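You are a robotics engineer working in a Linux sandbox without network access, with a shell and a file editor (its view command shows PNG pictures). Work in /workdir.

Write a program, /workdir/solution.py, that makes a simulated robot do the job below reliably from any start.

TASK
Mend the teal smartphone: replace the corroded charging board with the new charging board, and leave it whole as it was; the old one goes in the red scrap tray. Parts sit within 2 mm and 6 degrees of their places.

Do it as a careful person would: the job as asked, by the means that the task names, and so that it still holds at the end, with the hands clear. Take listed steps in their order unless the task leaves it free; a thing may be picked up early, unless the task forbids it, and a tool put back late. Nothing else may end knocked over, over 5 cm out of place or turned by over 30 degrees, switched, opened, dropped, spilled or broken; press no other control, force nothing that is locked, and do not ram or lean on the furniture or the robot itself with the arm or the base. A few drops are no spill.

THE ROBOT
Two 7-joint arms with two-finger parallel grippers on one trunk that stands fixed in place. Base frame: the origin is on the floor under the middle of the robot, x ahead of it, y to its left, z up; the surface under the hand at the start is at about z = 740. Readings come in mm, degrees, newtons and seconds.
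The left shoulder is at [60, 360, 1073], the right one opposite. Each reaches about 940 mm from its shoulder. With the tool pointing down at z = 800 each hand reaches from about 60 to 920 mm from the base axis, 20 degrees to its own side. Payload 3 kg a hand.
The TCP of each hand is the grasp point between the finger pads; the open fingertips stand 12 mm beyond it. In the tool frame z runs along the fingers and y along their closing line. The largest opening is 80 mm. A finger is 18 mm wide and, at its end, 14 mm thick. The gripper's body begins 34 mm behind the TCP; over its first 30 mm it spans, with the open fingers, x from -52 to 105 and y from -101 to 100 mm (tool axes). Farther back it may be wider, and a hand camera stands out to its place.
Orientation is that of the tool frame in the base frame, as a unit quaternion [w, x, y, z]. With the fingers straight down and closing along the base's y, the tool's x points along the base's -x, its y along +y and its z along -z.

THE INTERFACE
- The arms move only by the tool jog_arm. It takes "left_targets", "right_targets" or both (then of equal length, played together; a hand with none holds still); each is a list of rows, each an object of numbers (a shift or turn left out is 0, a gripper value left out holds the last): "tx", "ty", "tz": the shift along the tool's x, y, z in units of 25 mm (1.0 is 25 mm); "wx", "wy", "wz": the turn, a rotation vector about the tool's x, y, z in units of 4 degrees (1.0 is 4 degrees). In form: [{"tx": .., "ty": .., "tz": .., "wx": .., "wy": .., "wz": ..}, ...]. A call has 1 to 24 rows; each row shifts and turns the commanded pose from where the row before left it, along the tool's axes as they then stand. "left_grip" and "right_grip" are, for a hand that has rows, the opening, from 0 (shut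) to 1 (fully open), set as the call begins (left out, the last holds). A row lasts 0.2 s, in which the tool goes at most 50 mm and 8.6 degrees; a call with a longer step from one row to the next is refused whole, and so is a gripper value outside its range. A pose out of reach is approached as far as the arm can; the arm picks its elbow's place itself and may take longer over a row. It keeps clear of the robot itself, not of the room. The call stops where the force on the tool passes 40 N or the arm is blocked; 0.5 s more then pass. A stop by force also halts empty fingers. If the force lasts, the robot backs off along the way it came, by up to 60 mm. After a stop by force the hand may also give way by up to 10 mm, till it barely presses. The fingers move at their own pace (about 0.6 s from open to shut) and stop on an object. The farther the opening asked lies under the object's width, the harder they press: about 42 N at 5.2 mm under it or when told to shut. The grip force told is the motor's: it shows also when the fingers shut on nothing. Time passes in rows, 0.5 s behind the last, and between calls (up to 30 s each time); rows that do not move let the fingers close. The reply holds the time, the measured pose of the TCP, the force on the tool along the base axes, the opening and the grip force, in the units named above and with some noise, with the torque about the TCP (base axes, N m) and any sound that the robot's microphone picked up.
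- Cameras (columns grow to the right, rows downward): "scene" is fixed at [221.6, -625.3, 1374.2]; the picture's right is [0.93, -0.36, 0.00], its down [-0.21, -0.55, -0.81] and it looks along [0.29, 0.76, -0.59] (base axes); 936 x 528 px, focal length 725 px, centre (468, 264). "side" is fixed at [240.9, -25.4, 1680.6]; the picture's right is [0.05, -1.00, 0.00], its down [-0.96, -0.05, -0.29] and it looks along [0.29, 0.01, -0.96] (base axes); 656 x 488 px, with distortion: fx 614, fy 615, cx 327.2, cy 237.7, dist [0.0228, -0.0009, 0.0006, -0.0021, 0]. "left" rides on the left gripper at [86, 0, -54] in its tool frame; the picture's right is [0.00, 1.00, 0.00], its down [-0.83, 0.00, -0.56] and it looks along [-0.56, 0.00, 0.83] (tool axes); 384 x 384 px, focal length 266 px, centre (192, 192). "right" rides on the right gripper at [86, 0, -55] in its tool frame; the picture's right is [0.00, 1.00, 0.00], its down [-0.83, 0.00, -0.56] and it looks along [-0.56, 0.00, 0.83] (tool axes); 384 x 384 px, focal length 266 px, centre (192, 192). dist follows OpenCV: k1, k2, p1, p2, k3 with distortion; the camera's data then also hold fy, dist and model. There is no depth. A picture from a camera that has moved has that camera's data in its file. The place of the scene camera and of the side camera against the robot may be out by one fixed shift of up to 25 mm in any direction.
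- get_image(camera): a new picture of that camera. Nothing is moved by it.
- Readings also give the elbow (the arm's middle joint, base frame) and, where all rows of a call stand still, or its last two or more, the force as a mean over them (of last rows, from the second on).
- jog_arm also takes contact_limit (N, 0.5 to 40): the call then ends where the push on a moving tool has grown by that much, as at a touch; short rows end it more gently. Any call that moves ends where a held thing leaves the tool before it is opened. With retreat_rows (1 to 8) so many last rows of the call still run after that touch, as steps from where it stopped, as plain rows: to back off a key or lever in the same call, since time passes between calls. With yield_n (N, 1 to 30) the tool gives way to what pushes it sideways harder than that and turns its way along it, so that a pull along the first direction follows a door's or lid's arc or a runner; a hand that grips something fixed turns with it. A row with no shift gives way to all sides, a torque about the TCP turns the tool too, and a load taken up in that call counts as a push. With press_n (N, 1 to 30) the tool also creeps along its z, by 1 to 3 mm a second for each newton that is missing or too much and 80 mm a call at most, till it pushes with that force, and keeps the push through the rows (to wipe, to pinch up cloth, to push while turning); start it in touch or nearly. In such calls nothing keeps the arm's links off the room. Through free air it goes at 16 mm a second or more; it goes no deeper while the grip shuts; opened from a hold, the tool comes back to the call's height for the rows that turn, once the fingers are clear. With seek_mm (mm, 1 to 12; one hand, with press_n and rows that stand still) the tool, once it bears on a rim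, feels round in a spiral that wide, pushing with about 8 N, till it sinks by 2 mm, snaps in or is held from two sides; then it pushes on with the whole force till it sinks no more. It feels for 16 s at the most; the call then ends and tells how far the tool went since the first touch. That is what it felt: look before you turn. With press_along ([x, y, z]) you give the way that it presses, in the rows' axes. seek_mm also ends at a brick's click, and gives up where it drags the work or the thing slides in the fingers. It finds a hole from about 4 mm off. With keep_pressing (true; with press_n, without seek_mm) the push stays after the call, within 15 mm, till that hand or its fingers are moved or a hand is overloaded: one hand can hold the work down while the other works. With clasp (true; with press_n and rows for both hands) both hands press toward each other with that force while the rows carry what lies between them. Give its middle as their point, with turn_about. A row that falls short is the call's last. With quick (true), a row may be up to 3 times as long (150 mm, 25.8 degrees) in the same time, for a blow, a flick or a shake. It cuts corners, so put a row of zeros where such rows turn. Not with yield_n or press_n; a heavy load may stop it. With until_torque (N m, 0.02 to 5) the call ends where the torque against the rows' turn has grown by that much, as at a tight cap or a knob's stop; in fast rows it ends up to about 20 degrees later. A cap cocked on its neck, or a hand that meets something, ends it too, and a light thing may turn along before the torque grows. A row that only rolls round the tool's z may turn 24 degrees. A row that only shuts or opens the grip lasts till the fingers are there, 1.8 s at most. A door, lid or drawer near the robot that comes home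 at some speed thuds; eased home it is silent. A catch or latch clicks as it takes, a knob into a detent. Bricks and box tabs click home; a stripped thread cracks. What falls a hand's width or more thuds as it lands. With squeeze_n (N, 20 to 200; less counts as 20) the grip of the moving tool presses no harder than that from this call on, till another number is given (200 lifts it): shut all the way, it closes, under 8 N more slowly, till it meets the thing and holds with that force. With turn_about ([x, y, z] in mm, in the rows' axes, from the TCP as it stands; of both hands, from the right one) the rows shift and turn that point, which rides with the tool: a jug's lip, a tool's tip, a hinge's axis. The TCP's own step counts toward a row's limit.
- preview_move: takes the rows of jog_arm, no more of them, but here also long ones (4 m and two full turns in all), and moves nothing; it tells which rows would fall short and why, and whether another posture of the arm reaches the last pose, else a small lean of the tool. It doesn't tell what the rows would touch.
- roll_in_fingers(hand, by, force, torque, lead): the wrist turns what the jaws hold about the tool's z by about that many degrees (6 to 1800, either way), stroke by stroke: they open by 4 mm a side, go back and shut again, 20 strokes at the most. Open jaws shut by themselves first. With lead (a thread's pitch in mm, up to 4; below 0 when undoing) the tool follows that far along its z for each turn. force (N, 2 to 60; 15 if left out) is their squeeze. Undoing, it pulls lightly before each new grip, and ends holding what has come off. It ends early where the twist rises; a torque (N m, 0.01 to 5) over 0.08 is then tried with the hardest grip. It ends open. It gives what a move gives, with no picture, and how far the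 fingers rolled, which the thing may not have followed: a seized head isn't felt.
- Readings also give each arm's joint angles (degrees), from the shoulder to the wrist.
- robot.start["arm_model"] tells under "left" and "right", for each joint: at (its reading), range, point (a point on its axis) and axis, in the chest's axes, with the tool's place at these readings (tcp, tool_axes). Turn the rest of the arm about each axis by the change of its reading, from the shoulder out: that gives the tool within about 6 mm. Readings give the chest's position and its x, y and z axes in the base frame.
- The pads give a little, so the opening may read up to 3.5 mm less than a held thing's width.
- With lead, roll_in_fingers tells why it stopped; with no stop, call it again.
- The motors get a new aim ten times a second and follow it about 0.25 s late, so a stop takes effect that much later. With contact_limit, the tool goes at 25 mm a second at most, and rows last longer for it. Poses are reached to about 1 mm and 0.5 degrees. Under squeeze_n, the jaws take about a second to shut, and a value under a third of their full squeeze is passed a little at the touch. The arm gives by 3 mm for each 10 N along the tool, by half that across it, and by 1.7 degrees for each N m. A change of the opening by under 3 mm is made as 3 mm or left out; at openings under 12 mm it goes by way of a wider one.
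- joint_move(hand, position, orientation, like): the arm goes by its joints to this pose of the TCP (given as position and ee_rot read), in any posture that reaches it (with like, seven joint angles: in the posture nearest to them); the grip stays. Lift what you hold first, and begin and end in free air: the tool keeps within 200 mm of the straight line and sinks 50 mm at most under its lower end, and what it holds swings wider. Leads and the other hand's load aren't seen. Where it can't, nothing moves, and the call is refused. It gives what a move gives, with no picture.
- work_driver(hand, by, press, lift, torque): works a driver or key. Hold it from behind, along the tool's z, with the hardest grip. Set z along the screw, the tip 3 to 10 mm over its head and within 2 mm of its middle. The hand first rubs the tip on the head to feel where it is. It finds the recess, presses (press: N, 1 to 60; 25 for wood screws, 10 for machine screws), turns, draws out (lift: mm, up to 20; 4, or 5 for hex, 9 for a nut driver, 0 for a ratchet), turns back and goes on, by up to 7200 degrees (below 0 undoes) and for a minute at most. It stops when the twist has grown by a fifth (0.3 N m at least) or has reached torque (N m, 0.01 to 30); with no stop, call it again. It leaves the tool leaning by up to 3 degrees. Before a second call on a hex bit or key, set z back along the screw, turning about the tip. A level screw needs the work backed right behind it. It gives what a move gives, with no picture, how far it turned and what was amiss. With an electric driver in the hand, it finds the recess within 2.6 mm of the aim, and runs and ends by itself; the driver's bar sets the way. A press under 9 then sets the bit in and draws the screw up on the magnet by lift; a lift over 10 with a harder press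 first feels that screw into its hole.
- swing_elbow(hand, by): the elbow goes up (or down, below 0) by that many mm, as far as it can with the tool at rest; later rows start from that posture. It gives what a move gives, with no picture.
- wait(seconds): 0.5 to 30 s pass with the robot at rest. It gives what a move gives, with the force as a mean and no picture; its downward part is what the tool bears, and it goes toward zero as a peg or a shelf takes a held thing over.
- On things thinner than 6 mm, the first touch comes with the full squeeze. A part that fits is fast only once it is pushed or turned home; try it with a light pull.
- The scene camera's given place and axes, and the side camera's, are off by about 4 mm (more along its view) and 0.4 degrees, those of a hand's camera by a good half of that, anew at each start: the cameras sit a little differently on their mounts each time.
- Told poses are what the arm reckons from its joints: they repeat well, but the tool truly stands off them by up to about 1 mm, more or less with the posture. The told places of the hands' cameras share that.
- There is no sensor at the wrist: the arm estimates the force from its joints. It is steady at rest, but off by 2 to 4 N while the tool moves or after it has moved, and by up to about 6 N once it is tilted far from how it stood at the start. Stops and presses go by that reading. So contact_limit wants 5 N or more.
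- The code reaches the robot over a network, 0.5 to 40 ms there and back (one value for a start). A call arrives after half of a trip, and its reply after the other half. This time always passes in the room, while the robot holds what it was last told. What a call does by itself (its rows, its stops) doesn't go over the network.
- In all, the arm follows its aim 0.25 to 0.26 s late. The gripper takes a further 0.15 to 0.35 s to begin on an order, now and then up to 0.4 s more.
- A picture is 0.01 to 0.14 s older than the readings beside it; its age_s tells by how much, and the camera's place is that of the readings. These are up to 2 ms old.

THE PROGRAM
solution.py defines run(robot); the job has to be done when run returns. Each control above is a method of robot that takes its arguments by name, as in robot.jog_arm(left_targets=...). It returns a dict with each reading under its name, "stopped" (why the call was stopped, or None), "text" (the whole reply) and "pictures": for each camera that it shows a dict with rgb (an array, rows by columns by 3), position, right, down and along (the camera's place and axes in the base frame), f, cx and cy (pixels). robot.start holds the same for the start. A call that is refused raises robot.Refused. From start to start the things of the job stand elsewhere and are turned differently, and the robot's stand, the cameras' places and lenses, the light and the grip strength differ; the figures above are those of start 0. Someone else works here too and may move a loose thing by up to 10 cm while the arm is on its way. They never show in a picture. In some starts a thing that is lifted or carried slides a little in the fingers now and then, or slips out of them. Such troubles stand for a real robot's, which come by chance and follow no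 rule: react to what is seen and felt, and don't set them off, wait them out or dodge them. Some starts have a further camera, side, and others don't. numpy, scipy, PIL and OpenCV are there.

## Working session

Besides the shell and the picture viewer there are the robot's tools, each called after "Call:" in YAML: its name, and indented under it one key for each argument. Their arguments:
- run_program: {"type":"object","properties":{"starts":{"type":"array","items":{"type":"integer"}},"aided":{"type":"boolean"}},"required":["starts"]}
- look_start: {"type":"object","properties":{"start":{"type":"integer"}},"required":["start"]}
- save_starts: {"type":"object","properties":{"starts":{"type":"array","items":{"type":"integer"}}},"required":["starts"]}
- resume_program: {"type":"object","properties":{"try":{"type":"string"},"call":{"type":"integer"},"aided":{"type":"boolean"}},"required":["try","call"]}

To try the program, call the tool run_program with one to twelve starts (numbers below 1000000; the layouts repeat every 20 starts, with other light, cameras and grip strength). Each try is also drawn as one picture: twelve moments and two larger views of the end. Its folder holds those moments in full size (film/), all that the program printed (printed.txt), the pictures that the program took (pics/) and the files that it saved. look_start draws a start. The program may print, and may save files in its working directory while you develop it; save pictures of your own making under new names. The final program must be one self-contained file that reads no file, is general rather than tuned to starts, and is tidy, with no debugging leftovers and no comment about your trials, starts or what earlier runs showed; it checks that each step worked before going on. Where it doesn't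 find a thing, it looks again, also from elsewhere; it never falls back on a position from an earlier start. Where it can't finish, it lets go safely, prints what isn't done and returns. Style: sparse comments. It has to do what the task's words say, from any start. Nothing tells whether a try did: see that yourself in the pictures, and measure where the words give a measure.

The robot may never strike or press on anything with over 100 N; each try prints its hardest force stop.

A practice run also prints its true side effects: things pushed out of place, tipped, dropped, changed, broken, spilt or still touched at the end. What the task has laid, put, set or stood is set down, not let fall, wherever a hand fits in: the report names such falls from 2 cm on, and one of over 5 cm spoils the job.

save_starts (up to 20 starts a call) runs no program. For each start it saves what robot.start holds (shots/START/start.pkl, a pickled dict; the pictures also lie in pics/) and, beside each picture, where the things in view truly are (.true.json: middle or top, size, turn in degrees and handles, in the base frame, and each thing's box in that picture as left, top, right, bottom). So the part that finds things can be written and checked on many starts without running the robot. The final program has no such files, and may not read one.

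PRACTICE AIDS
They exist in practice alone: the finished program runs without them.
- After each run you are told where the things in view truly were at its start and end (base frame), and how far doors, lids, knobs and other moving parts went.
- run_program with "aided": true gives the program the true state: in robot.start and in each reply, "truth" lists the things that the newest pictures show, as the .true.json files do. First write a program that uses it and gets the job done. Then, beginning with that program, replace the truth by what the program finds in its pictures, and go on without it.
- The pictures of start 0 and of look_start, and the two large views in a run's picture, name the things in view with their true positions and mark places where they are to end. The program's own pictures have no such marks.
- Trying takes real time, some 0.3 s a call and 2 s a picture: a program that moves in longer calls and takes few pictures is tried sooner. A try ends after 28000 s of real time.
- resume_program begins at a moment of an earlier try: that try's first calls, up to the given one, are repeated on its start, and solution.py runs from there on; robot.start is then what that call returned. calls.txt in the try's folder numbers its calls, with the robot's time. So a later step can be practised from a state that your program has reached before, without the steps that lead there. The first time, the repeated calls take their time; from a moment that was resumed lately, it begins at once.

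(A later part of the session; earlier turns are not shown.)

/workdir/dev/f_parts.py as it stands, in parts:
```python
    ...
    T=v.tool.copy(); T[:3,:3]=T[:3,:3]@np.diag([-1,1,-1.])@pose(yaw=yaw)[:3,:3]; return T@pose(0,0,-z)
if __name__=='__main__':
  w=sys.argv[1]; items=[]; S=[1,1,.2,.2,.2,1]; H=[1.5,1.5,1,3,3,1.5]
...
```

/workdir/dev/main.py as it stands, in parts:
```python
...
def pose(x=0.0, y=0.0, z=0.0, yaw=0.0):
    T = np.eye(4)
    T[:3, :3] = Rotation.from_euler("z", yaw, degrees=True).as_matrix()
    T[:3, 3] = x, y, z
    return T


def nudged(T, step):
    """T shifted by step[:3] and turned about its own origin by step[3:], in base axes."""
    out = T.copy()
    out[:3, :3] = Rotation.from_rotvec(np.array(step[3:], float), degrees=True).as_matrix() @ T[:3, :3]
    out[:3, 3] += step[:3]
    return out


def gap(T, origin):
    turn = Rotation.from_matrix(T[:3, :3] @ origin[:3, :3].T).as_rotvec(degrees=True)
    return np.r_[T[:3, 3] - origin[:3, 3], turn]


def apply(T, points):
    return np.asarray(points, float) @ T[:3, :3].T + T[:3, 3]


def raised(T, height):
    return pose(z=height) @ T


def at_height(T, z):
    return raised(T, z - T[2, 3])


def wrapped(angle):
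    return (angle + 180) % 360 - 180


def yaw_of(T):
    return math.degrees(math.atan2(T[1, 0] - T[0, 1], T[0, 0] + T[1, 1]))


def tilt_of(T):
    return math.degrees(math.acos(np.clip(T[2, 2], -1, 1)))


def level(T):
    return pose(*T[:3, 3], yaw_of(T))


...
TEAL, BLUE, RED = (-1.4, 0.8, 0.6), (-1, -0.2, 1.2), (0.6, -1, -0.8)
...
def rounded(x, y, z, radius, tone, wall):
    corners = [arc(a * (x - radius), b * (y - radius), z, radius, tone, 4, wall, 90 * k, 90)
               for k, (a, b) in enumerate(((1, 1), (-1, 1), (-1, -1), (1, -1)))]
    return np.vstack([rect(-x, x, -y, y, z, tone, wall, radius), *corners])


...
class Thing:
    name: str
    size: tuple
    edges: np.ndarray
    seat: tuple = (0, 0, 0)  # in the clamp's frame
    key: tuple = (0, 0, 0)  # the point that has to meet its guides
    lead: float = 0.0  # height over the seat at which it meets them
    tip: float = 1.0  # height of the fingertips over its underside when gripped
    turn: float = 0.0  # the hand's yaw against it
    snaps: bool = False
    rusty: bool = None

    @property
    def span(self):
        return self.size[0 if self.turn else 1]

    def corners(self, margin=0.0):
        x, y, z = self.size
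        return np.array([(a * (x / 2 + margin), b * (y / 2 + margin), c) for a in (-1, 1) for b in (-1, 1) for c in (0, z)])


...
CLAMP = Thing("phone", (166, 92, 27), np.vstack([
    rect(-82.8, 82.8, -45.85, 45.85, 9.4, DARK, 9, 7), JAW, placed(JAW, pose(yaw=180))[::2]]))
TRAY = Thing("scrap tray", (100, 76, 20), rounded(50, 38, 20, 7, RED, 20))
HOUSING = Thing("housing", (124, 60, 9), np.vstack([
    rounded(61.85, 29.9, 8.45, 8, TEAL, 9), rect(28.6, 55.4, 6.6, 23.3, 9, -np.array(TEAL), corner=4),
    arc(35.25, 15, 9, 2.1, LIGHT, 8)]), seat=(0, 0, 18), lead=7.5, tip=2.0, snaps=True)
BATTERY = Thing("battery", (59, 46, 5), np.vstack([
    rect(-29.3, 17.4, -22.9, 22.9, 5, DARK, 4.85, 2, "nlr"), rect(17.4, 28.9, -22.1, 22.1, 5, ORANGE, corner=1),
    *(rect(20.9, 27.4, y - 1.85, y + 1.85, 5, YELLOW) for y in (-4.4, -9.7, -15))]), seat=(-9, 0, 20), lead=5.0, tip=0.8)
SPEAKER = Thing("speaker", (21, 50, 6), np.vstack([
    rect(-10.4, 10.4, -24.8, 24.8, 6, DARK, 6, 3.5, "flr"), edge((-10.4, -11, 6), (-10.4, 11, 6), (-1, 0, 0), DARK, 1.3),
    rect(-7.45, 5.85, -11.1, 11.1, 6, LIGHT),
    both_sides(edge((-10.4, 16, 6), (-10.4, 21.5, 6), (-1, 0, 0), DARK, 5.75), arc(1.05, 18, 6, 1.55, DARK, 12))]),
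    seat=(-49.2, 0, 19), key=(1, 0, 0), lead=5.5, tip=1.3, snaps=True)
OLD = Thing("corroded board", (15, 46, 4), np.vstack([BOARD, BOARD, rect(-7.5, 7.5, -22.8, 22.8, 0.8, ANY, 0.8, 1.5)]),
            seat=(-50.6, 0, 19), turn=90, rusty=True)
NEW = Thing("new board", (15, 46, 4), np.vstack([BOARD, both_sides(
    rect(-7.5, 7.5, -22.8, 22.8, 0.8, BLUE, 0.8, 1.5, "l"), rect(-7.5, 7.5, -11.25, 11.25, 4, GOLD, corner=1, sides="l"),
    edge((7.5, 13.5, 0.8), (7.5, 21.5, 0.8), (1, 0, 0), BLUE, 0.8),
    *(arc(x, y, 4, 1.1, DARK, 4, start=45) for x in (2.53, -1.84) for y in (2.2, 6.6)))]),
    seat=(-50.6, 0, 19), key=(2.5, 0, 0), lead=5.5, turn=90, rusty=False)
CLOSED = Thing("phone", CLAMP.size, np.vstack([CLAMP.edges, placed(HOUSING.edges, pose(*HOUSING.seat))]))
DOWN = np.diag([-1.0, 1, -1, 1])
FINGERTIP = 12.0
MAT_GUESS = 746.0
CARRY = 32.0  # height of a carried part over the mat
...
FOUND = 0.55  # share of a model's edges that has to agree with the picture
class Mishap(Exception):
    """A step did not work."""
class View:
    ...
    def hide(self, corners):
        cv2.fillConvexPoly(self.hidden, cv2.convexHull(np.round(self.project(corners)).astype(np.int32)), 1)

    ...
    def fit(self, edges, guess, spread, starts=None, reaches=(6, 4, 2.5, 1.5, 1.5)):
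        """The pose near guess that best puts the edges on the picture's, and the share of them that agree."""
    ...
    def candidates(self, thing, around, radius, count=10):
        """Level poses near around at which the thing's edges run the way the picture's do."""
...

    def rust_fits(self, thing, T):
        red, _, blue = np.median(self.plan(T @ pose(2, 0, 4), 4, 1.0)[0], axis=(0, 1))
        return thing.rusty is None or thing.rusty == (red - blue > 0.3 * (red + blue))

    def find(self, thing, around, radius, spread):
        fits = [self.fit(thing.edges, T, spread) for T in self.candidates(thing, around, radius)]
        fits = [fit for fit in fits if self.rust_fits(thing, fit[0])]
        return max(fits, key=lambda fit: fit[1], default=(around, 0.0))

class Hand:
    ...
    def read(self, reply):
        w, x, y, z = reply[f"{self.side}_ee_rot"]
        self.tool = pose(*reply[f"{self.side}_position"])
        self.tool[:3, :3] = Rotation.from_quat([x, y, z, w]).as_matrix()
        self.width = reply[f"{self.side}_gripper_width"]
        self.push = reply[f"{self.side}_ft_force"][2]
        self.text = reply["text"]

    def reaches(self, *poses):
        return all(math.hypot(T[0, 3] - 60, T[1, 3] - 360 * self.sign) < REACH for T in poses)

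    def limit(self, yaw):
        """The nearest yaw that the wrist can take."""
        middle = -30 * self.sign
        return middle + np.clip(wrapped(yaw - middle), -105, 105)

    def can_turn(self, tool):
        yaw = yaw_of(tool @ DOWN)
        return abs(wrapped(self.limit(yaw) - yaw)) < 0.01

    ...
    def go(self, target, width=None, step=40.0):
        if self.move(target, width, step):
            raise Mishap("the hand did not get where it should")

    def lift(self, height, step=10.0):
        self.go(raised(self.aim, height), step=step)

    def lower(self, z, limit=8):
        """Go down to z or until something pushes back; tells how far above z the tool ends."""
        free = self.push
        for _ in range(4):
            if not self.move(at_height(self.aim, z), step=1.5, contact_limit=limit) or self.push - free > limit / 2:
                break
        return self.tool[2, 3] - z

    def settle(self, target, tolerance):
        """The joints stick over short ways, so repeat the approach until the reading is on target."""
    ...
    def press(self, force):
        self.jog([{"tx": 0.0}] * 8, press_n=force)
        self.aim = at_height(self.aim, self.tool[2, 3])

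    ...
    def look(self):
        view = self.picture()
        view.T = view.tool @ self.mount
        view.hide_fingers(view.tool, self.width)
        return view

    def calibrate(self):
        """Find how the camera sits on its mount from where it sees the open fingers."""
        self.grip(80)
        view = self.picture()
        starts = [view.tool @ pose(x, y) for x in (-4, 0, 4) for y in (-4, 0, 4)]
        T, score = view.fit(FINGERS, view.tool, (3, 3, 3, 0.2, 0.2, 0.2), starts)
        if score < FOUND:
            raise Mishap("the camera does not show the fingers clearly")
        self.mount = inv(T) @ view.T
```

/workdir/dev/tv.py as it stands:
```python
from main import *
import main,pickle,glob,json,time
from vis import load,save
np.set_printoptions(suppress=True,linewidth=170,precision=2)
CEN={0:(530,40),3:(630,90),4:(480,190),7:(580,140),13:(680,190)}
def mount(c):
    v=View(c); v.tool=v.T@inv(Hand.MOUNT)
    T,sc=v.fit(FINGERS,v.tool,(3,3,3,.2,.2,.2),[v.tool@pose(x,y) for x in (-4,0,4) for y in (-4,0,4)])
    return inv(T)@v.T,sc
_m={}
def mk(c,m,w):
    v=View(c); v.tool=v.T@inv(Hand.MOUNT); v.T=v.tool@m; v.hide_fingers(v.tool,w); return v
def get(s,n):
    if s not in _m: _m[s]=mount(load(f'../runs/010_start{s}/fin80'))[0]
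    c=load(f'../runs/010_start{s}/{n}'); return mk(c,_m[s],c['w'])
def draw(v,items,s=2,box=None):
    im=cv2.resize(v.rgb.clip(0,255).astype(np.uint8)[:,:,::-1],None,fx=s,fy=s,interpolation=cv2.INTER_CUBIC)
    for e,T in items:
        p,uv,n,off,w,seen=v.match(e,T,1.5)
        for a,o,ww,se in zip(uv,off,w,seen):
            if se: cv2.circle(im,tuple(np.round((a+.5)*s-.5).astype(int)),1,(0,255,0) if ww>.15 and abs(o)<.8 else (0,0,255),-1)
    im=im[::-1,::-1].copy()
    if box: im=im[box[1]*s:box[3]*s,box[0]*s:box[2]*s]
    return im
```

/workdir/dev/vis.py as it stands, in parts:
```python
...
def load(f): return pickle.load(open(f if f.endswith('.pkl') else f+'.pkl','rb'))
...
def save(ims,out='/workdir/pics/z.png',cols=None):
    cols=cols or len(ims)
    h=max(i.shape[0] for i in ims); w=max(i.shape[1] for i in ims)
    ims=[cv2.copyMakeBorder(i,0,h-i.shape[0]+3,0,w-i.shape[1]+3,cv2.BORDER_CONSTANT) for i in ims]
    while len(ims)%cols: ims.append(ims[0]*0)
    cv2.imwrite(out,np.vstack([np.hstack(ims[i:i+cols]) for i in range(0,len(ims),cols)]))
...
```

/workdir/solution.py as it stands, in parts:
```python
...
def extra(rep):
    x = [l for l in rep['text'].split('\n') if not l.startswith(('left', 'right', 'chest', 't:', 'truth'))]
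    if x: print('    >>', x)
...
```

View /workdir/pics/z.png

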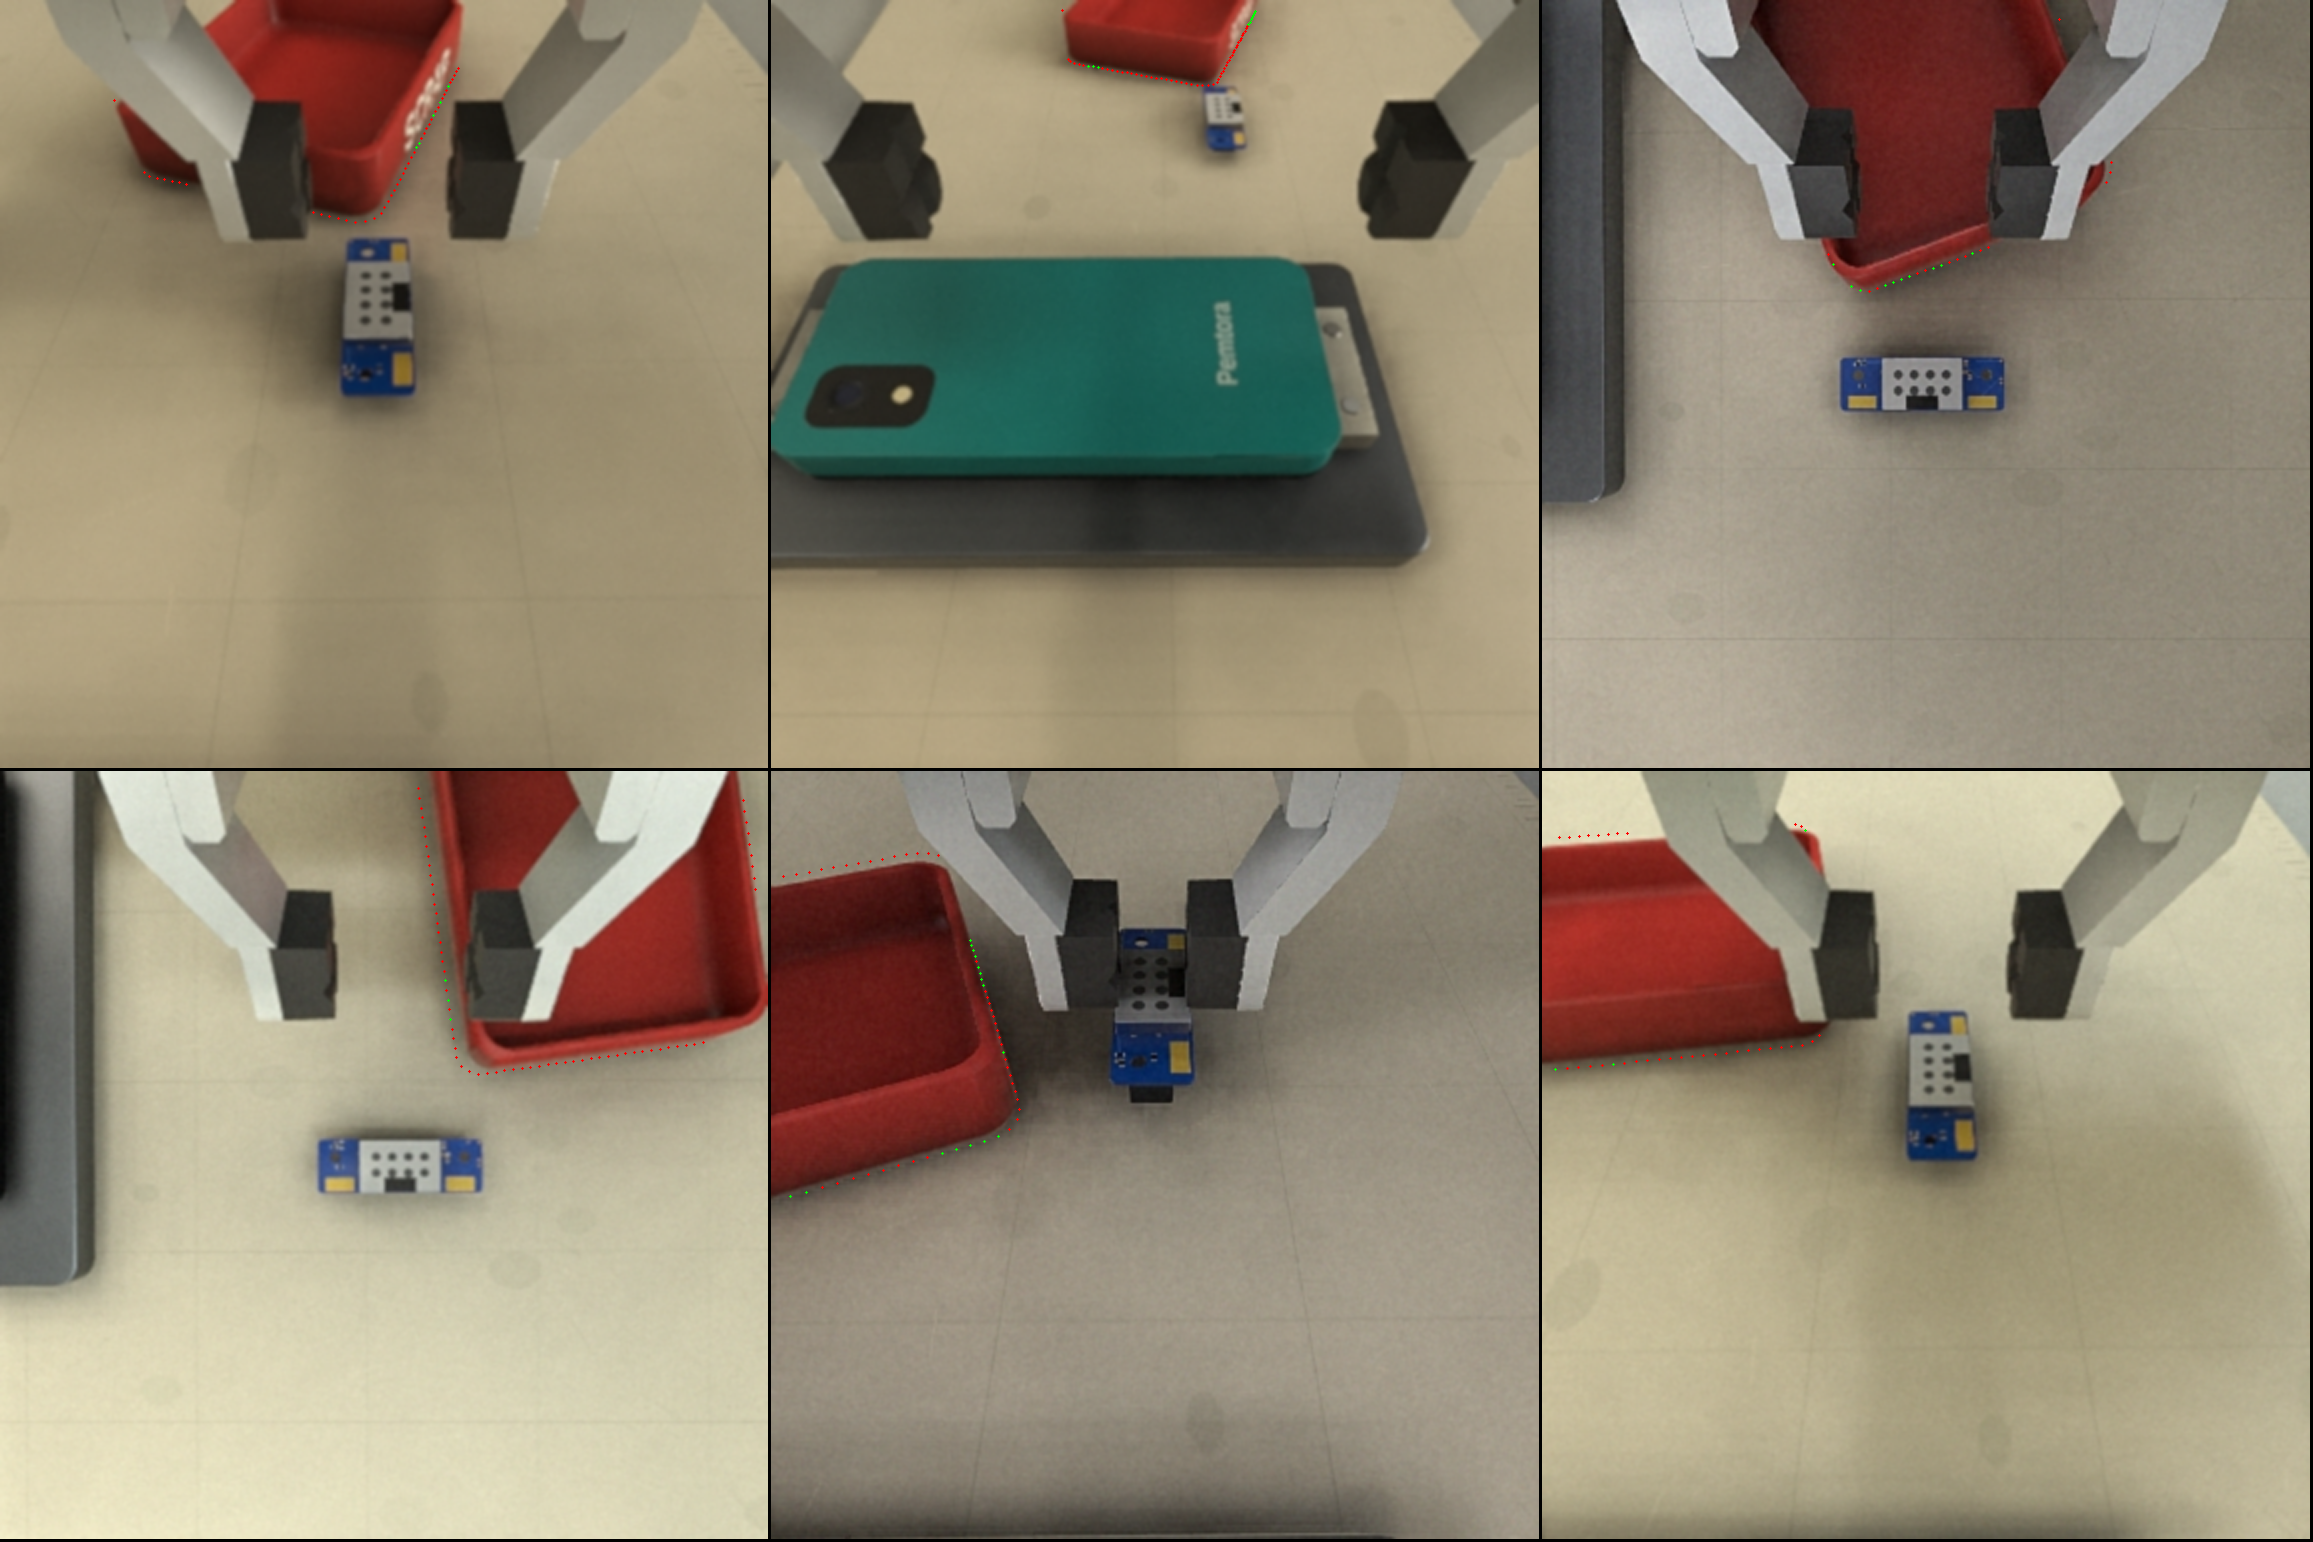

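```bash
cd /workdir/dev && python3 - <<'E'
s=open('main.py').read()
s=s.replace('rounded(50, 38, 20, 7, RED, 20))','rounded(48.2, 36.2, 19.3, 7, RED, 19), redness=(0.35, 1))')
s=s.replace("    rusty: bool = None\n","    redness: tuple = (-1, 1)  # range of (red - blue) / (red + blue) at its middle\n")
s=s.replace("rusty=True","redness=(0.3, 1)").replace("rusty=False","redness=(-1, 0.3)")
s=s.replace('''    def rust_fits(self, thing, T):
        red, _, blue = np.median(self.plan(T @ pose(2, 0, 4), 4, 1.0)[0], axis=(0, 1))
        return thing.rusty is None or thing.rusty == (red - blue > 0.3 * (red + blue))

    def find(self, thing, around, radius, spread):
        fits = [self.fit(thing.edges, T, spread) for T in self.candidates(thing, around, radius)]
        fits = [fit for fit in fits if self.rust_fits(thing, fit[0])]
''','''    def colour_fits(self, thing, T):
        red, _, blue = np.median(self.plan(T @ pose(2, 0, 4), 4, thing.size[0] / 15)[0], axis=(0, 1))
        return thing.redness[0] <= (red - blue) / (red + blue + 1) <= thing.redness[1]

    def find(self, thing, around, radius, spread):
        fits = [self.fit(thing.edges, T, spread) for T in self.candidates(thing, around, radius)]
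        fits = [fit for fit in fits if self.colour_fits(thing, fit[0])]
''')
s=s.replace("starts = [view.tool @ pose(x, y) for x in (-4, 0, 4) for y in (-4, 0, 4)]","starts = [view.tool @ pose(*shift) for shift in itertools.product((-3.5, 0, 3.5), repeat=3)]")
s=s.replace("    lead: float = 0.0  # height over the seat at which it meets them\n","    lead: float = 0.0  # height over the seat at which it meets them\n    slack: float = 2.0  # it is in its guides once it is this close to the seat\n")
s=s.replace("lead=7.5, tip=2.0","lead=7.5, slack=2.5, tip=2.0").replace("lead=5.0, tip=0.8","lead=5.0, slack=1.0, tip=0.8")
s+='''

def viewpoint(T, height):
    """Upright tool pose whose camera looks at T from that high."""
    return pose(T[0, 3] + 85.5 - 0.47 * height, T[1, 3], T[2, 3] + height - 54.5) @ DOWN


class Job:
    def __init__(self, robot):
        self.hands = [Hand(robot, side) for side in ("left", "right")]
        self.hand = self.hands[0]
        self.poses = {}
        self.inside = {HOUSING, BATTERY, SPEAKER, OLD}
        self.mat = MAT_GUESS
        self.bench = None  # the phone's first place; the leaflet stands behind it
        self.spot = None  # bare mat for the part in the hand

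    def seat(self, part):
        return self.poses[CLAMP] @ pose(*part.seat)

    def place_of(self, thing):
        return self.seat(thing) if thing in self.inside else self.poses.get(thing)

    def travel(self, target, width=None):
        hand, floor = self.hand, self.mat + CARRY + FINGERTIP + 2
        step, way = 20.0 if hand.held else 40.0, gap(target, hand.aim)
        if norm(way[:2]) > 6 or norm(way[3:]) > 8:
            if hand.aim[2, 3] < floor - 1:
                hand.go(at_height(hand.aim, floor), step=10)
            if target[2, 3] < floor:
                hand.go(at_height(target, floor), width, step)
        hand.go(target, width, step)

    def park(self, hand):
        top = max(self.mat + 300, hand.aim[2, 3])
        hand.go(at_height(level(hand.aim @ DOWN) @ DOWN, top))
        hand.go(pose(400, 450 * hand.sign, top) @ DOWN)

    def use(self, *poses):
        """Bring in a hand that reaches all these poses, if there is one."""
        able = [hand for hand in (self.hand, *self.hands) if hand.reaches(*poses)]
        if able and able[0] is not self.hand:
            self.park(self.hand)
            self.hand = able[0]
            self.travel(viewpoint(poses[0], 270))
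            self.hand.calibrate()
        return bool(able)

    def find_phone(self):
        self.park(self.hands[1])
        for mat, x, y in itertools.product(MAT_GUESS + np.array([0, 35, -35]), (560, 400, 720), (100, -120, 320)):
            self.hand.go(viewpoint(pose(x, y, mat), 370))
            if self.hand.mount is None:
                self.hand.calibrate()
            first, score = self.hand.look().find(CLOSED, pose(x, y, mat), 280, (5, 5, 20, 0.5, 0.5, 5))
            if score < FOUND:
                continue
            # A picture of the phone would not stay in place when seen from elsewhere.
            self.hand.go(pose(-40, 80 * np.sign(first[1, 3] - y)) @ self.hand.aim)
            T, score = self.hand.look().fit(CLOSED.edges, first, (5, 5, 20, 0.5, 0.5, 5))
            if score > FOUND + 0.1 and norm(gap(T, first)[:2]) < 10:
                self.poses[CLAMP] = self.bench = level(T)
                self.mat = T[2, 3]
                self.travel(viewpoint(T, 270))
                self.hand.calibrate()
                return self.locate(CLAMP)
        raise Mishap("the phone is not to be seen")

    def overviews(self, near):
        """Pictures of the bench from above, starting at near."""
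        grid = [pose(x, y) @ self.bench for x in (-90, 40) for y in (0, -170, 170, -320, 320)]
        for T in [near] + sorted(grid, key=lambda T: norm(gap(T, near)[:2])):
            T = pose(min(T[0, 3], self.bench[0, 3] + 80), T[1, 3], self.mat)
            if self.use(viewpoint(T, 270)):
                self.travel(viewpoint(T, 270), 80)
                yield self.hand.look(), T

    def guesses(self, thing):
        last = self.poses.get(thing)
        if last is not None:
            yield last
        for view, middle in self.overviews(self.bench if last is None else last):
            for height in (0,) if thing in (CLAMP, TRAY) else (3, 20):
                T, score = view.find(self.model(thing), raised(middle, height), 210, (5, 5, 5, 1, 1, 5))
                if score > FOUND - 0.1 and T[0, 3] < self.bench[0, 3] + 150:
                    yield level(T)

    def model(self, thing):
        return CLOSED if thing is CLAMP and HOUSING in self.inside else thing

    def measure(self, view, thing, guess):
        edges = self.model(thing).edges
        if thing in (CLAMP, TRAY):
            T, score = view.find(self.model(thing), guess, 40, (5, 5, 5, 0.15, 0.15, 5))
            if thing is CLAMP and abs(wrapped(yaw_of(T) - yaw_of(guess))) > 90 and HOUSING not in self.inside:
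                T = T @ pose(yaw=180)
            return level(T), score
        T, score = view.find(thing, guess, 45, (5, 5, 10, 1, 1, 5))
        leans = [nudged(T, (0, 0, 0, *turn)) for turn in np.outer((-14, 14), T[:3, :2].T).reshape(4, 3)]
        leaning, better = view.fit(edges, T, (5, 5, 10, 15, 15, 5), [T] + leans)
        if better > score + 0.05 and tilt_of(leaning) > 3 and view.colour_fits(thing, leaning):
            return leaning, better
        if abs(T[2, 3] - self.mat) < 2.5:
            T = view.fit(edges, at_height(level(T), self.mat), (3, 3, 0.5, 0.2, 0.2, 3))[0]
        return level(T), score

    def locate(self, thing, goal=None):
        """Measure thing from close above it; search the bench if it is not where it was."""
        for T in self.guesses(thing):
            for _ in range(3):
                if not self.use(T):
                    break
                if thing in (CLAMP, TRAY):
                    self.travel(viewpoint(T, 180), 80)
                else:
                    self.approach(thing, T, goal)
                guess, (T, score) = T, self.measure(self.hand.look(), thing, T)
                if score < FOUND:
                    break
                if norm(gap(T, guess)[:3]) < 8 and (thing is TRAY or abs(gap(T, guess)[5]) < 10):
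                    self.poses[thing] = T
                    if thing is CLAMP:
                        self.mat = T[2, 3]
                    return T
        raise Mishap(f"the {thing.name} is not to be seen")

    def track_phone(self, view):
        T, score = view.fit(CLAMP.edges, self.poses[CLAMP], (3, 3, 0.8, 0.15, 0.15, 2))
        if score < FOUND - 0.1:
            raise Mishap("the phone has moved")
        self.poses[CLAMP] = level(T)

    def free_spot(self, part, hands):
        """The nearest patch of bare mat with room for the part and the fingers."""
        phone, start = at_height(self.poses[CLAMP], self.mat), self.place_of(part)
        cells, step = 150, 2.0
        axis = step * np.arange(-cells, cells + 1)
        grid = apply(phone, np.dstack([*np.meshgrid(axis, axis, indexing="ij"), np.zeros((len(axis),) * 2)]))
        cost = norm(grid - start[:3, 3], axis=2)
        if part is not NEW:
            cost -= 0.4 * norm(grid - self.poses[NEW][:3, 3], axis=2)
        for view, _ in self.overviews(pose(-60) @ phone):
            plan, seen = view.plan(phone, cells, step)
            around = seen & (norm(grid - phone[:3, 3], axis=2) < 170)
            if around.sum() < 3000:
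                continue
            shade = cv2.GaussianBlur(plan, (0, 0), 1) / np.median(plan[around], axis=0)
            bare = seen & (np.ptp(shade, axis=2) < 0.16 * shade.mean(2)) & (shade.mean(2) > 0.62)
            room = np.ones([int((length + 48) / step) for length in part.size[:2]], np.uint8)
            free = (cv2.erode(bare.astype(np.uint8), room, borderValue=0) > 0) & (grid[..., 0] < self.bench[0, 3] + 50)
            for point in grid[free][np.argsort(cost[free])]:
                spot = pose(*point, yaw_of(phone))
                if all(hand.reaches(spot) for hand in hands):
                    return spot
        raise Mishap(f"there is no room for the {part.name}")

    def grasp(self, part, T, goal):
        """Tool pose that grips the part at T, rather the way round that can also put it at goal."""
        hand = self.hand
        grips = [pose(z=FINGERTIP + part.tip, yaw=part.turn + flip) @ DOWN for flip in (0, 180)]
        return T @ max(grips, key=lambda g: (hand.can_turn(level(T) @ g), goal is None or hand.can_turn(goal @ g)))

    def approach(self, part, T, goal):
        tool = self.grasp(part, level(T), goal)
        self.travel(at_height(tool, max(tool[2, 3] + 20, self.mat + 50)), part.span + 12)

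    def pick(self, part, goal):
        if part in self.inside:
            self.use(self.seat(part))
            self.approach(part, self.seat(part), goal)
            self.track_phone(self.hand.look())
            T = self.seat(part)
        else:
            T = self.locate(part, goal)
        hand, tool = self.hand, self.grasp(part, T, goal)
        hand.settle(raised(tool, 10), 0.6)
        if hand.lower(tool[2, 3]) > 3:
            raise Mishap(f"the fingers do not get down beside the {part.name}")
        hand.grip(0)
        if not -4 < hand.width - part.span < 1.5:
            raise Mishap(f"the fingers missed the {part.name}")
        hand.held, seated = part, part in self.inside
        self.inside.discard(part)
        self.poses[part] = T
        hand.lift(12, step=2.5)

    def grip_on(self, part):
        """The held part's pose in the tool's frame, seen against the bare mat."""
        view = self.hand.look()
        flip = 180 * round(wrapped(yaw_of(view.tool @ DOWN) - yaw_of(self.poses[part]) - part.turn) / 180)
        grip = self.nominal
        starts = [view.tool @ nudged(grip, (x, 0, z, 0, pitch, 0))
                  for x, z, pitch in itertools.product((-5, -2.5, 0, 2.5, 5), (0, 3), (-8, 0, 8))]
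        guess = view.tool @ grip
        T, score = view.fit(part.edges, guess, (4, 4, 3, 8, 8, 2), starts)
        if score < FOUND:
            raise Mishap(f"the {part.name} sits askew in the fingers")
        return inv(view.tool) @ T

    def carry_pose(self, T, grip):
        """Upright tool pose that brings the held part over T, turned like it as far as the wrist goes."""
        tool = T @ inv(grip)
        return pose(*T[:2, 3], self.mat + CARRY + FINGERTIP + 2, self.hand.limit(yaw_of(tool @ DOWN))) @ DOWN

    def release(self):
        hand = self.hand
        hand.held = None
        hand.grip(min(hand.width + 7, 80))
        hand.lift(20)

    def set_down(self, part, z):
        hand = self.hand
        hand.go(at_height(hand.aim, z + FINGERTIP + 12), step=6)
        hand.lower(z + FINGERTIP)
        self.poses[part] = at_height(level(hand.tool @ self.nominal), z)
        self.release()

    def lay(self, part):
        self.travel(self.carry_pose(self.spot, self.nominal))
        self.set_down(part, self.mat)

    def fetch(self, part, goal):
        """Take the part into a hand that can bring it to goal; failing that, toward the other hand."""
        start = self.place_of(part)
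        direct = any(hand.reaches(start, goal) for hand in self.hands)
        if part in self.inside or abs(start[2, 3] - self.mat) > 1.5 or not direct:
            able = [hand for hand in (self.hand, *self.hands) if hand.reaches(start, goal)]
            self.spot = self.free_spot(part, able[:1] or self.hands)
        else:
            self.spot = at_height(level(start), self.mat)
        self.use(start, goal)
        self.pick(part, goal)
        if not self.hand.reaches(goal):
            raise Mishap(f"the {part.name} has to change hands")

    def set_aside(self, part):
        if part in self.inside or self.locate(part)[2, 3] > self.mat + 1.5:
            self.fetch(part, self.seat(part))
            self.lay(part)
            if self.locate(part)[2, 3] > self.mat + 1.5:
                raise Mishap(f"the {part.name} does not lie on the mat")

    def in_tray(self):
        tray = self.locate(TRAY)
        T, score = self.hand.look().find(OLD, raised(tray, 4), 45, (5, 5, 3, 2, 2, 5))
        return score > FOUND and (np.abs((inv(tray) @ T)[:2, 3]) < (44, 32)).all()

    def scrap(self):
        if self.in_tray():
            return
        if OLD not in self.inside:
            self.locate(OLD)
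        tray = self.poses[TRAY]
        self.fetch(OLD, at_height(pose(*tray[:3, 3], yaw_of(self.place_of(OLD))), self.mat))
        hand = self.hand
        self.travel(pose(*tray[:2, 3], self.mat + CARRY + FINGERTIP + 2, yaw_of(hand.aim @ DOWN)) @ DOWN)
        view = hand.look()
        view.hide(apply(view.tool @ self.nominal, OLD.corners(1)))
        T, score = view.fit(TRAY.edges, tray, (5, 5, 1, 0.2, 0.2, 3))
        if score < FOUND - 0.15 or not view.colour_fits(TRAY, T):
            raise Mishap("the tray has moved")
        self.set_down(OLD, self.mat + 4)
        if not self.in_tray():
            raise Mishap("the corroded board is not in the tray")

    def fitting(self, part, grip):
        """Tool pose that seats the held part, with the closing line kept level."""
        seat = self.seat(part)
        tool = seat @ inv(grip)
        tool = nudged(tool, (0, 0, 0, *(math.degrees(math.asin(tool[2, 1])) * tool[:3, 0])))
        tool[:3, 3] += apply(seat, part.key) - apply(tool @ grip, part.key)
        return raised(tool, seat[2, 3] - apply(tool @ grip, part.corners())[:, 2].min())

    def align(self, part, grip, bias):
        """Bring the part to just over its guides; gives the tool's height with the part seated."""
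        hand = self.hand
        self.travel(raised(self.fitting(part, grip), part.lead + 5))
        for attempt in range(4):
            view = hand.look()
            moved = view.fit(part.edges, view.tool @ grip, (2, 2, 0.3, 0.3, 0.3, 0.3))
            if moved[1] < FOUND - 0.15 or norm(gap(moved[0], view.tool @ grip)[:3]) > 1.5:
                raise Mishap(f"the {part.name} has slid in the fingers")
            view.hide(apply(view.tool @ grip, part.corners(0.5)))
            self.track_phone(view)
            error = gap(pose(*bias) @ self.fitting(part, grip), view.tool)
            seated = nudged(hand.tool, error)
            if attempt and norm(error[:2]) < 0.4:
                break
            hand.settle(raised(seated, part.lead + 1.5), 0.3)
        return seated[2, 3]

    def check_seated(self, part):
        self.approach(part, self.seat(part), None)
        view = self.hand.look()
        self.track_phone(view)
        T, score = view.fit(part.edges, self.seat(part), (2, 2, 0.2, 0.2, 0.2, 2))
        self.poses[part] = T
        error = gap(T, self.seat(part))
        if score < FOUND or norm(error[:2]) > 1.0 or abs(error[5]) > 1.5:
            raise Mishap(f"the {part.name} is not in its seat")

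    def install(self, part):
        self.locate(part, self.seat(part))
        self.fetch(part, self.seat(part))
        hand = self.hand
        if self.poses[part][2, 3] > self.mat + 9:
            self.travel(self.carry_pose(self.spot, self.nominal))
        grip = self.grip_on(part)
        off = gap(grip, self.nominal)
        if norm(off[:3]) > 4 or abs(off[3]) > 8 or abs(off[4]) > 3 or not hand.can_turn(self.fitting(part, grip)):
            raise Mishap(f"the {part.name} needs a better grip")
        for bias in ((0, 0), (0, 0), (0.7, 0), (-0.7, 0), (0, 0.7), (0, -0.7)):
            z = self.align(part, grip, bias)
            if hand.lower(z - 1) - 1 < part.slack:
                break
            hand.go(at_height(hand.aim, z + part.lead + 3), step=3)
        else:
            raise Mishap(f"the {part.name} does not go into its guides")
        if part.snaps:
            hand.press(25)
        self.poses[part] = self.seat(part)
        self.release()
        self.check_seated(part)
        self.inside.add(part)

    def recover(self):
        hand = self.hand
        if hand.held:
            self.lay(hand.held)
        else:
            hand.grip(min(hand.width + 7, 80))
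            hand.go(at_height(hand.aim, max(hand.aim[2, 3], self.mat + 60)), step=10)

    def persist(self, step, *args):
        for attempt in range(8):
            try:
                if attempt:
                    self.recover()
                    if self.bench is not None:
                        self.locate(CLAMP)
                return step(*args)
            except Mishap as mishap:
                print(f"{mishap}; trying again")
        raise Mishap("too many tries")

    def mend(self):
        self.persist(self.find_phone)
        for thing in (NEW, TRAY):
            self.persist(self.locate, thing)
        for part in (HOUSING, BATTERY, SPEAKER):
            self.persist(self.set_aside, part)
        self.persist(self.scrap)
        for part in (NEW, SPEAKER, BATTERY, HOUSING):
            self.persist(self.install, part)


def run(robot):
    job = Job(robot)
    job.mend()
    job.travel(viewpoint(job.poses[CLAMP], 270), 80)
'''
s=s.replace("""        self.inside.discard(part)
        self.poses[part] = T
""","""        self.inside.discard(part)
        self.poses[part], self.nominal = T, inv(tool) @ T
""").replace("""        flip = 180 * round(wrapped(yaw_of(view.tool @ DOWN) - yaw_of(self.poses[part]) - part.turn) / 180)
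""","")
open('main.py','w').write(s)
E
cat > debug.py <<'E'


# ---- dev-only tracing ----
import functools, pickle, traceback
np.set_printoptions(suppress=True, linewidth=170, precision=2)
_n = [0]
_last = {}
def _short(a):
    if isinstance(a, Thing): return a.name
    if isinstance(a, np.ndarray) and a.shape == (4, 4):
        T = a @ DOWN if a[2, 2] < 0 else a
        return f"({a[0,3]:.1f},{a[1,3]:.1f},{a[2,3]:.1f} y{yaw_of(T):.1f} t{tilt_of(T):.1f})"
    if isinstance(a, (tuple, list)): return '[' + ' '.join(map(_short, a)) + ']'
    if isinstance(a, (float, np.floating)): return f'{a:.2f}'
    if isinstance(a, (View, Hand)): return ''
    return str(a)
def _trace(cls, name, extra=None):
    f = getattr(cls, name)
    @functools.wraps(f)
    def g(self, *a, **k):
        r = f(self, *a, **k)
        _log.write(f"{_last.get('t')} #{_last.get('calls')} {name} {' '.join(map(_short, a))} -> {_short(r)} {extra(self, r, *a) if extra else ''}\n"); _log.flush()
        return r
    setattr(cls, name, g)
_log = open('log.txt', 'w')
_read = Hand.read
def _r(self, reply):
    _read(self, reply); _last['t'] = reply['t']
    _last['calls'] = _last.get('calls', -2) + 1
    h = [l for l in reply['text'].split('\n') if 'heard' in l]
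    if h or reply['stopped']: _log.write(f"{reply['t']}    {h} stopped={reply['stopped']} z={self.tool[2,3]} F={reply[self.side+'_ft_force']} w={self.width}\n")
    if h: _last.setdefault('sounds', []).append(h[0].split(':', 1)[1].strip()[:12])
Hand.read = _r
_pic = Hand.picture
def _p(self):
    v = _pic(self); _n[0] += 1; v.n = _n[0]; v.items = []; _last['view'] = v; _last['calls'] += 1
    _last.setdefault('views', []).append(v); v.width = self.width
    return v
Hand.picture = _p
_fit = View.fit
_depth = [0]
def _f(self, edges, guess, spread, *a, **k):
    r = _fit(self, edges, guess, spread, *a, **k)
    if not _depth[0]:
        name = next((t.name for t in (CLAMP, CLOSED, TRAY, HOUSING, BATTERY, SPEAKER, OLD, NEW) if t.edges is edges), 'fingers')
        self.items.append((name, edges, r[0]))
        _log.write(f"      pic{self.n} fit {name} {_short(r)} d={gap(r[0], guess)}\n")
    return r
View.fit = _f
_find = View.find
def _fd(self, thing, *a):
    _depth[0] += 1; r = _find(self, thing, *a); _depth[0] -= 1
    self.items.append((thing.name, thing.edges, r[0])); _log.write(f"      pic{self.n} find {thing.name} {_short(r)}\n")
    return r
View.find = _fd
_trace(Hand, 'lower', lambda s, r, *a: f'F={s.push}')
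_trace(Hand, 'press', lambda s, r, *a: f'z={s.tool[2,3]} F={s.push}')
_trace(Hand, 'grip', lambda s, r, *a: f'w={s.width} z={s.tool[2,3]}')
_trace(Hand, 'settle', lambda s, r, *a: f'err={gap(a[0], s.tool)}')
for _m in ('locate', 'free_spot', 'pick', 'lay', 'align', 'check_seated', 'scrap', 'install', 'set_aside', 'recover'): _trace(Job, _m)
_trace(Job, 'grip_on', lambda s, r, *a: f'off={gap(r, s.nominal)}')
_print = print
def print(*a):
    _print(_last.get('t'), *a); _log.write('!!! ' + ' '.join(map(str, a)) + '\n')
_run = run
def run(robot):
    try:
        _run(robot)
    finally:
        _print('sounds', _last.get('sounds'))
        pickle.dump([dict(n=v.n, rgb=v.rgb.clip(0, 255).astype(np.uint8), T=v.T, tool=v.tool, f=v.f, centre=v.centre, hidden=v.hidden, items=v.items, width=v.width) for v in _last.get('views', [])], open('views.pkl', 'wb'))
        _log.close()
E
cat > mkd.sh <<'E'
#!/bin/bash
cat /workdir/dev/main.py /workdir/dev/debug.py "$@" > /workdir/solution.py
E
cat > show.py <<'E'
from tv import *
import sys
def views(run):
    out={}
    for d in pickle.load(open(glob.glob(f'/workdir/runs/{run}*')[0]+'/views.pkl','rb')):
        v=View.__new__(View); v.__dict__.update(d); v.rgb=d['rgb'].astype(np.float32); out[d['n']]=v
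    return out
if __name__=='__main__':
    V=views(sys.argv[1]); ns=[int(a) for a in sys.argv[2:]] or list(V)
    s=2 if len(ns)<=6 else 1; ims=[]
    for n in ns:
        v=V[n]; last={name:(e,T) for name,e,T in v.items}
        im=draw(v,list(last.values()),s); cv2.putText(im,str(n),(5,18),0,.6,(0,255,255),2); ims.append(im)
    save(ims,cols=min(len(ns),3 if s==2 else 5))
E
bash mkd.sh; python3 -c "import main"
```

```text
(no output)
```

Call:
run_program:
  starts: [3]

```text
start 3: the program crashed; ended at 353 s after 351 calls; force stops 0; side effects: mend speaker is still touched; picture: runs/012_start3/film.png
truly, at the start (base frame, mm): new charging board middle [580.0, -45.0, 755.0], turned -90.0 degrees; teal housing middle [630.0, 90.0, 768.0], turned -90.0 degrees; mend scrap top [601.0, -140.0, 750.0], turned -109.0 degrees; red scrap tray middle [601.0, -140.0, 756.0], turned -109.0 degrees; cream job board middle [600.0, 90.0, 759.0], turned -90.0 degrees; clamped smartphone middle [630.0, 90.0, 758.0], turned -90.0 degrees
truly, at the end (base frame, mm): new charging board middle [578.0, 91.0, 767.0], turned -90.0 degrees; black battery pack middle [497.0, 162.0, 748.0], turned -90.0 degrees; black speaker unit middle [520.0, 89.0, 761.0], turned -90.0 degrees; teal housing middle [640.0, 192.0, 751.0], turned -90.0 degrees; corroded charging board middle [599.0, -141.0, 752.0], turned -90.0 degrees; mend scrap top [601.0, -140.0, 750.0], turned -109.0 degrees; cream job board middle [600.0, 90.0, 759.0], turned -90.0 degrees; clamped smartphone middle [629.0, 91.0, 758.0], turned -90.0 degrees; red scrap tray middle [601.0, -140.0, 756.0], turned -109.0 degrees; smartphone leaflet middle [886.0, 157.0, 873.0], turned -91.0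 degrees
159.3 the speaker needs a better grip; trying again
177.2 the speaker needs a better grip; trying again
252.5 the hand did not get where it should; trying again
270.1 the speaker needs a better grip; trying again
291.4 the speaker needs a better grip; trying again
311.5 the speaker needs a better grip; trying again
334.1 the speaker needs a better grip; trying again
353.4 the speaker needs a better grip; trying again
sounds ['pop', 'pop', 'snap', 'pop']
Traceback (most recent call last):
  File "solution.py", line 848, in run
    _run(robot)
    ~~~~^^^^^^^
  File "solution.py", line 779, in run
    job.mend()
    ~~~~~~~~^^
  File "solution.py", line 774, in mend
    self.persist(self.install, part)
    ~~~~~~~~~~~~^^^^^^^^^^^^^^^^^^^^
  File "solution.py", line 764, in persist
    raise Mishap("too many tries")
<run_path>.Mishap: too many tries
```

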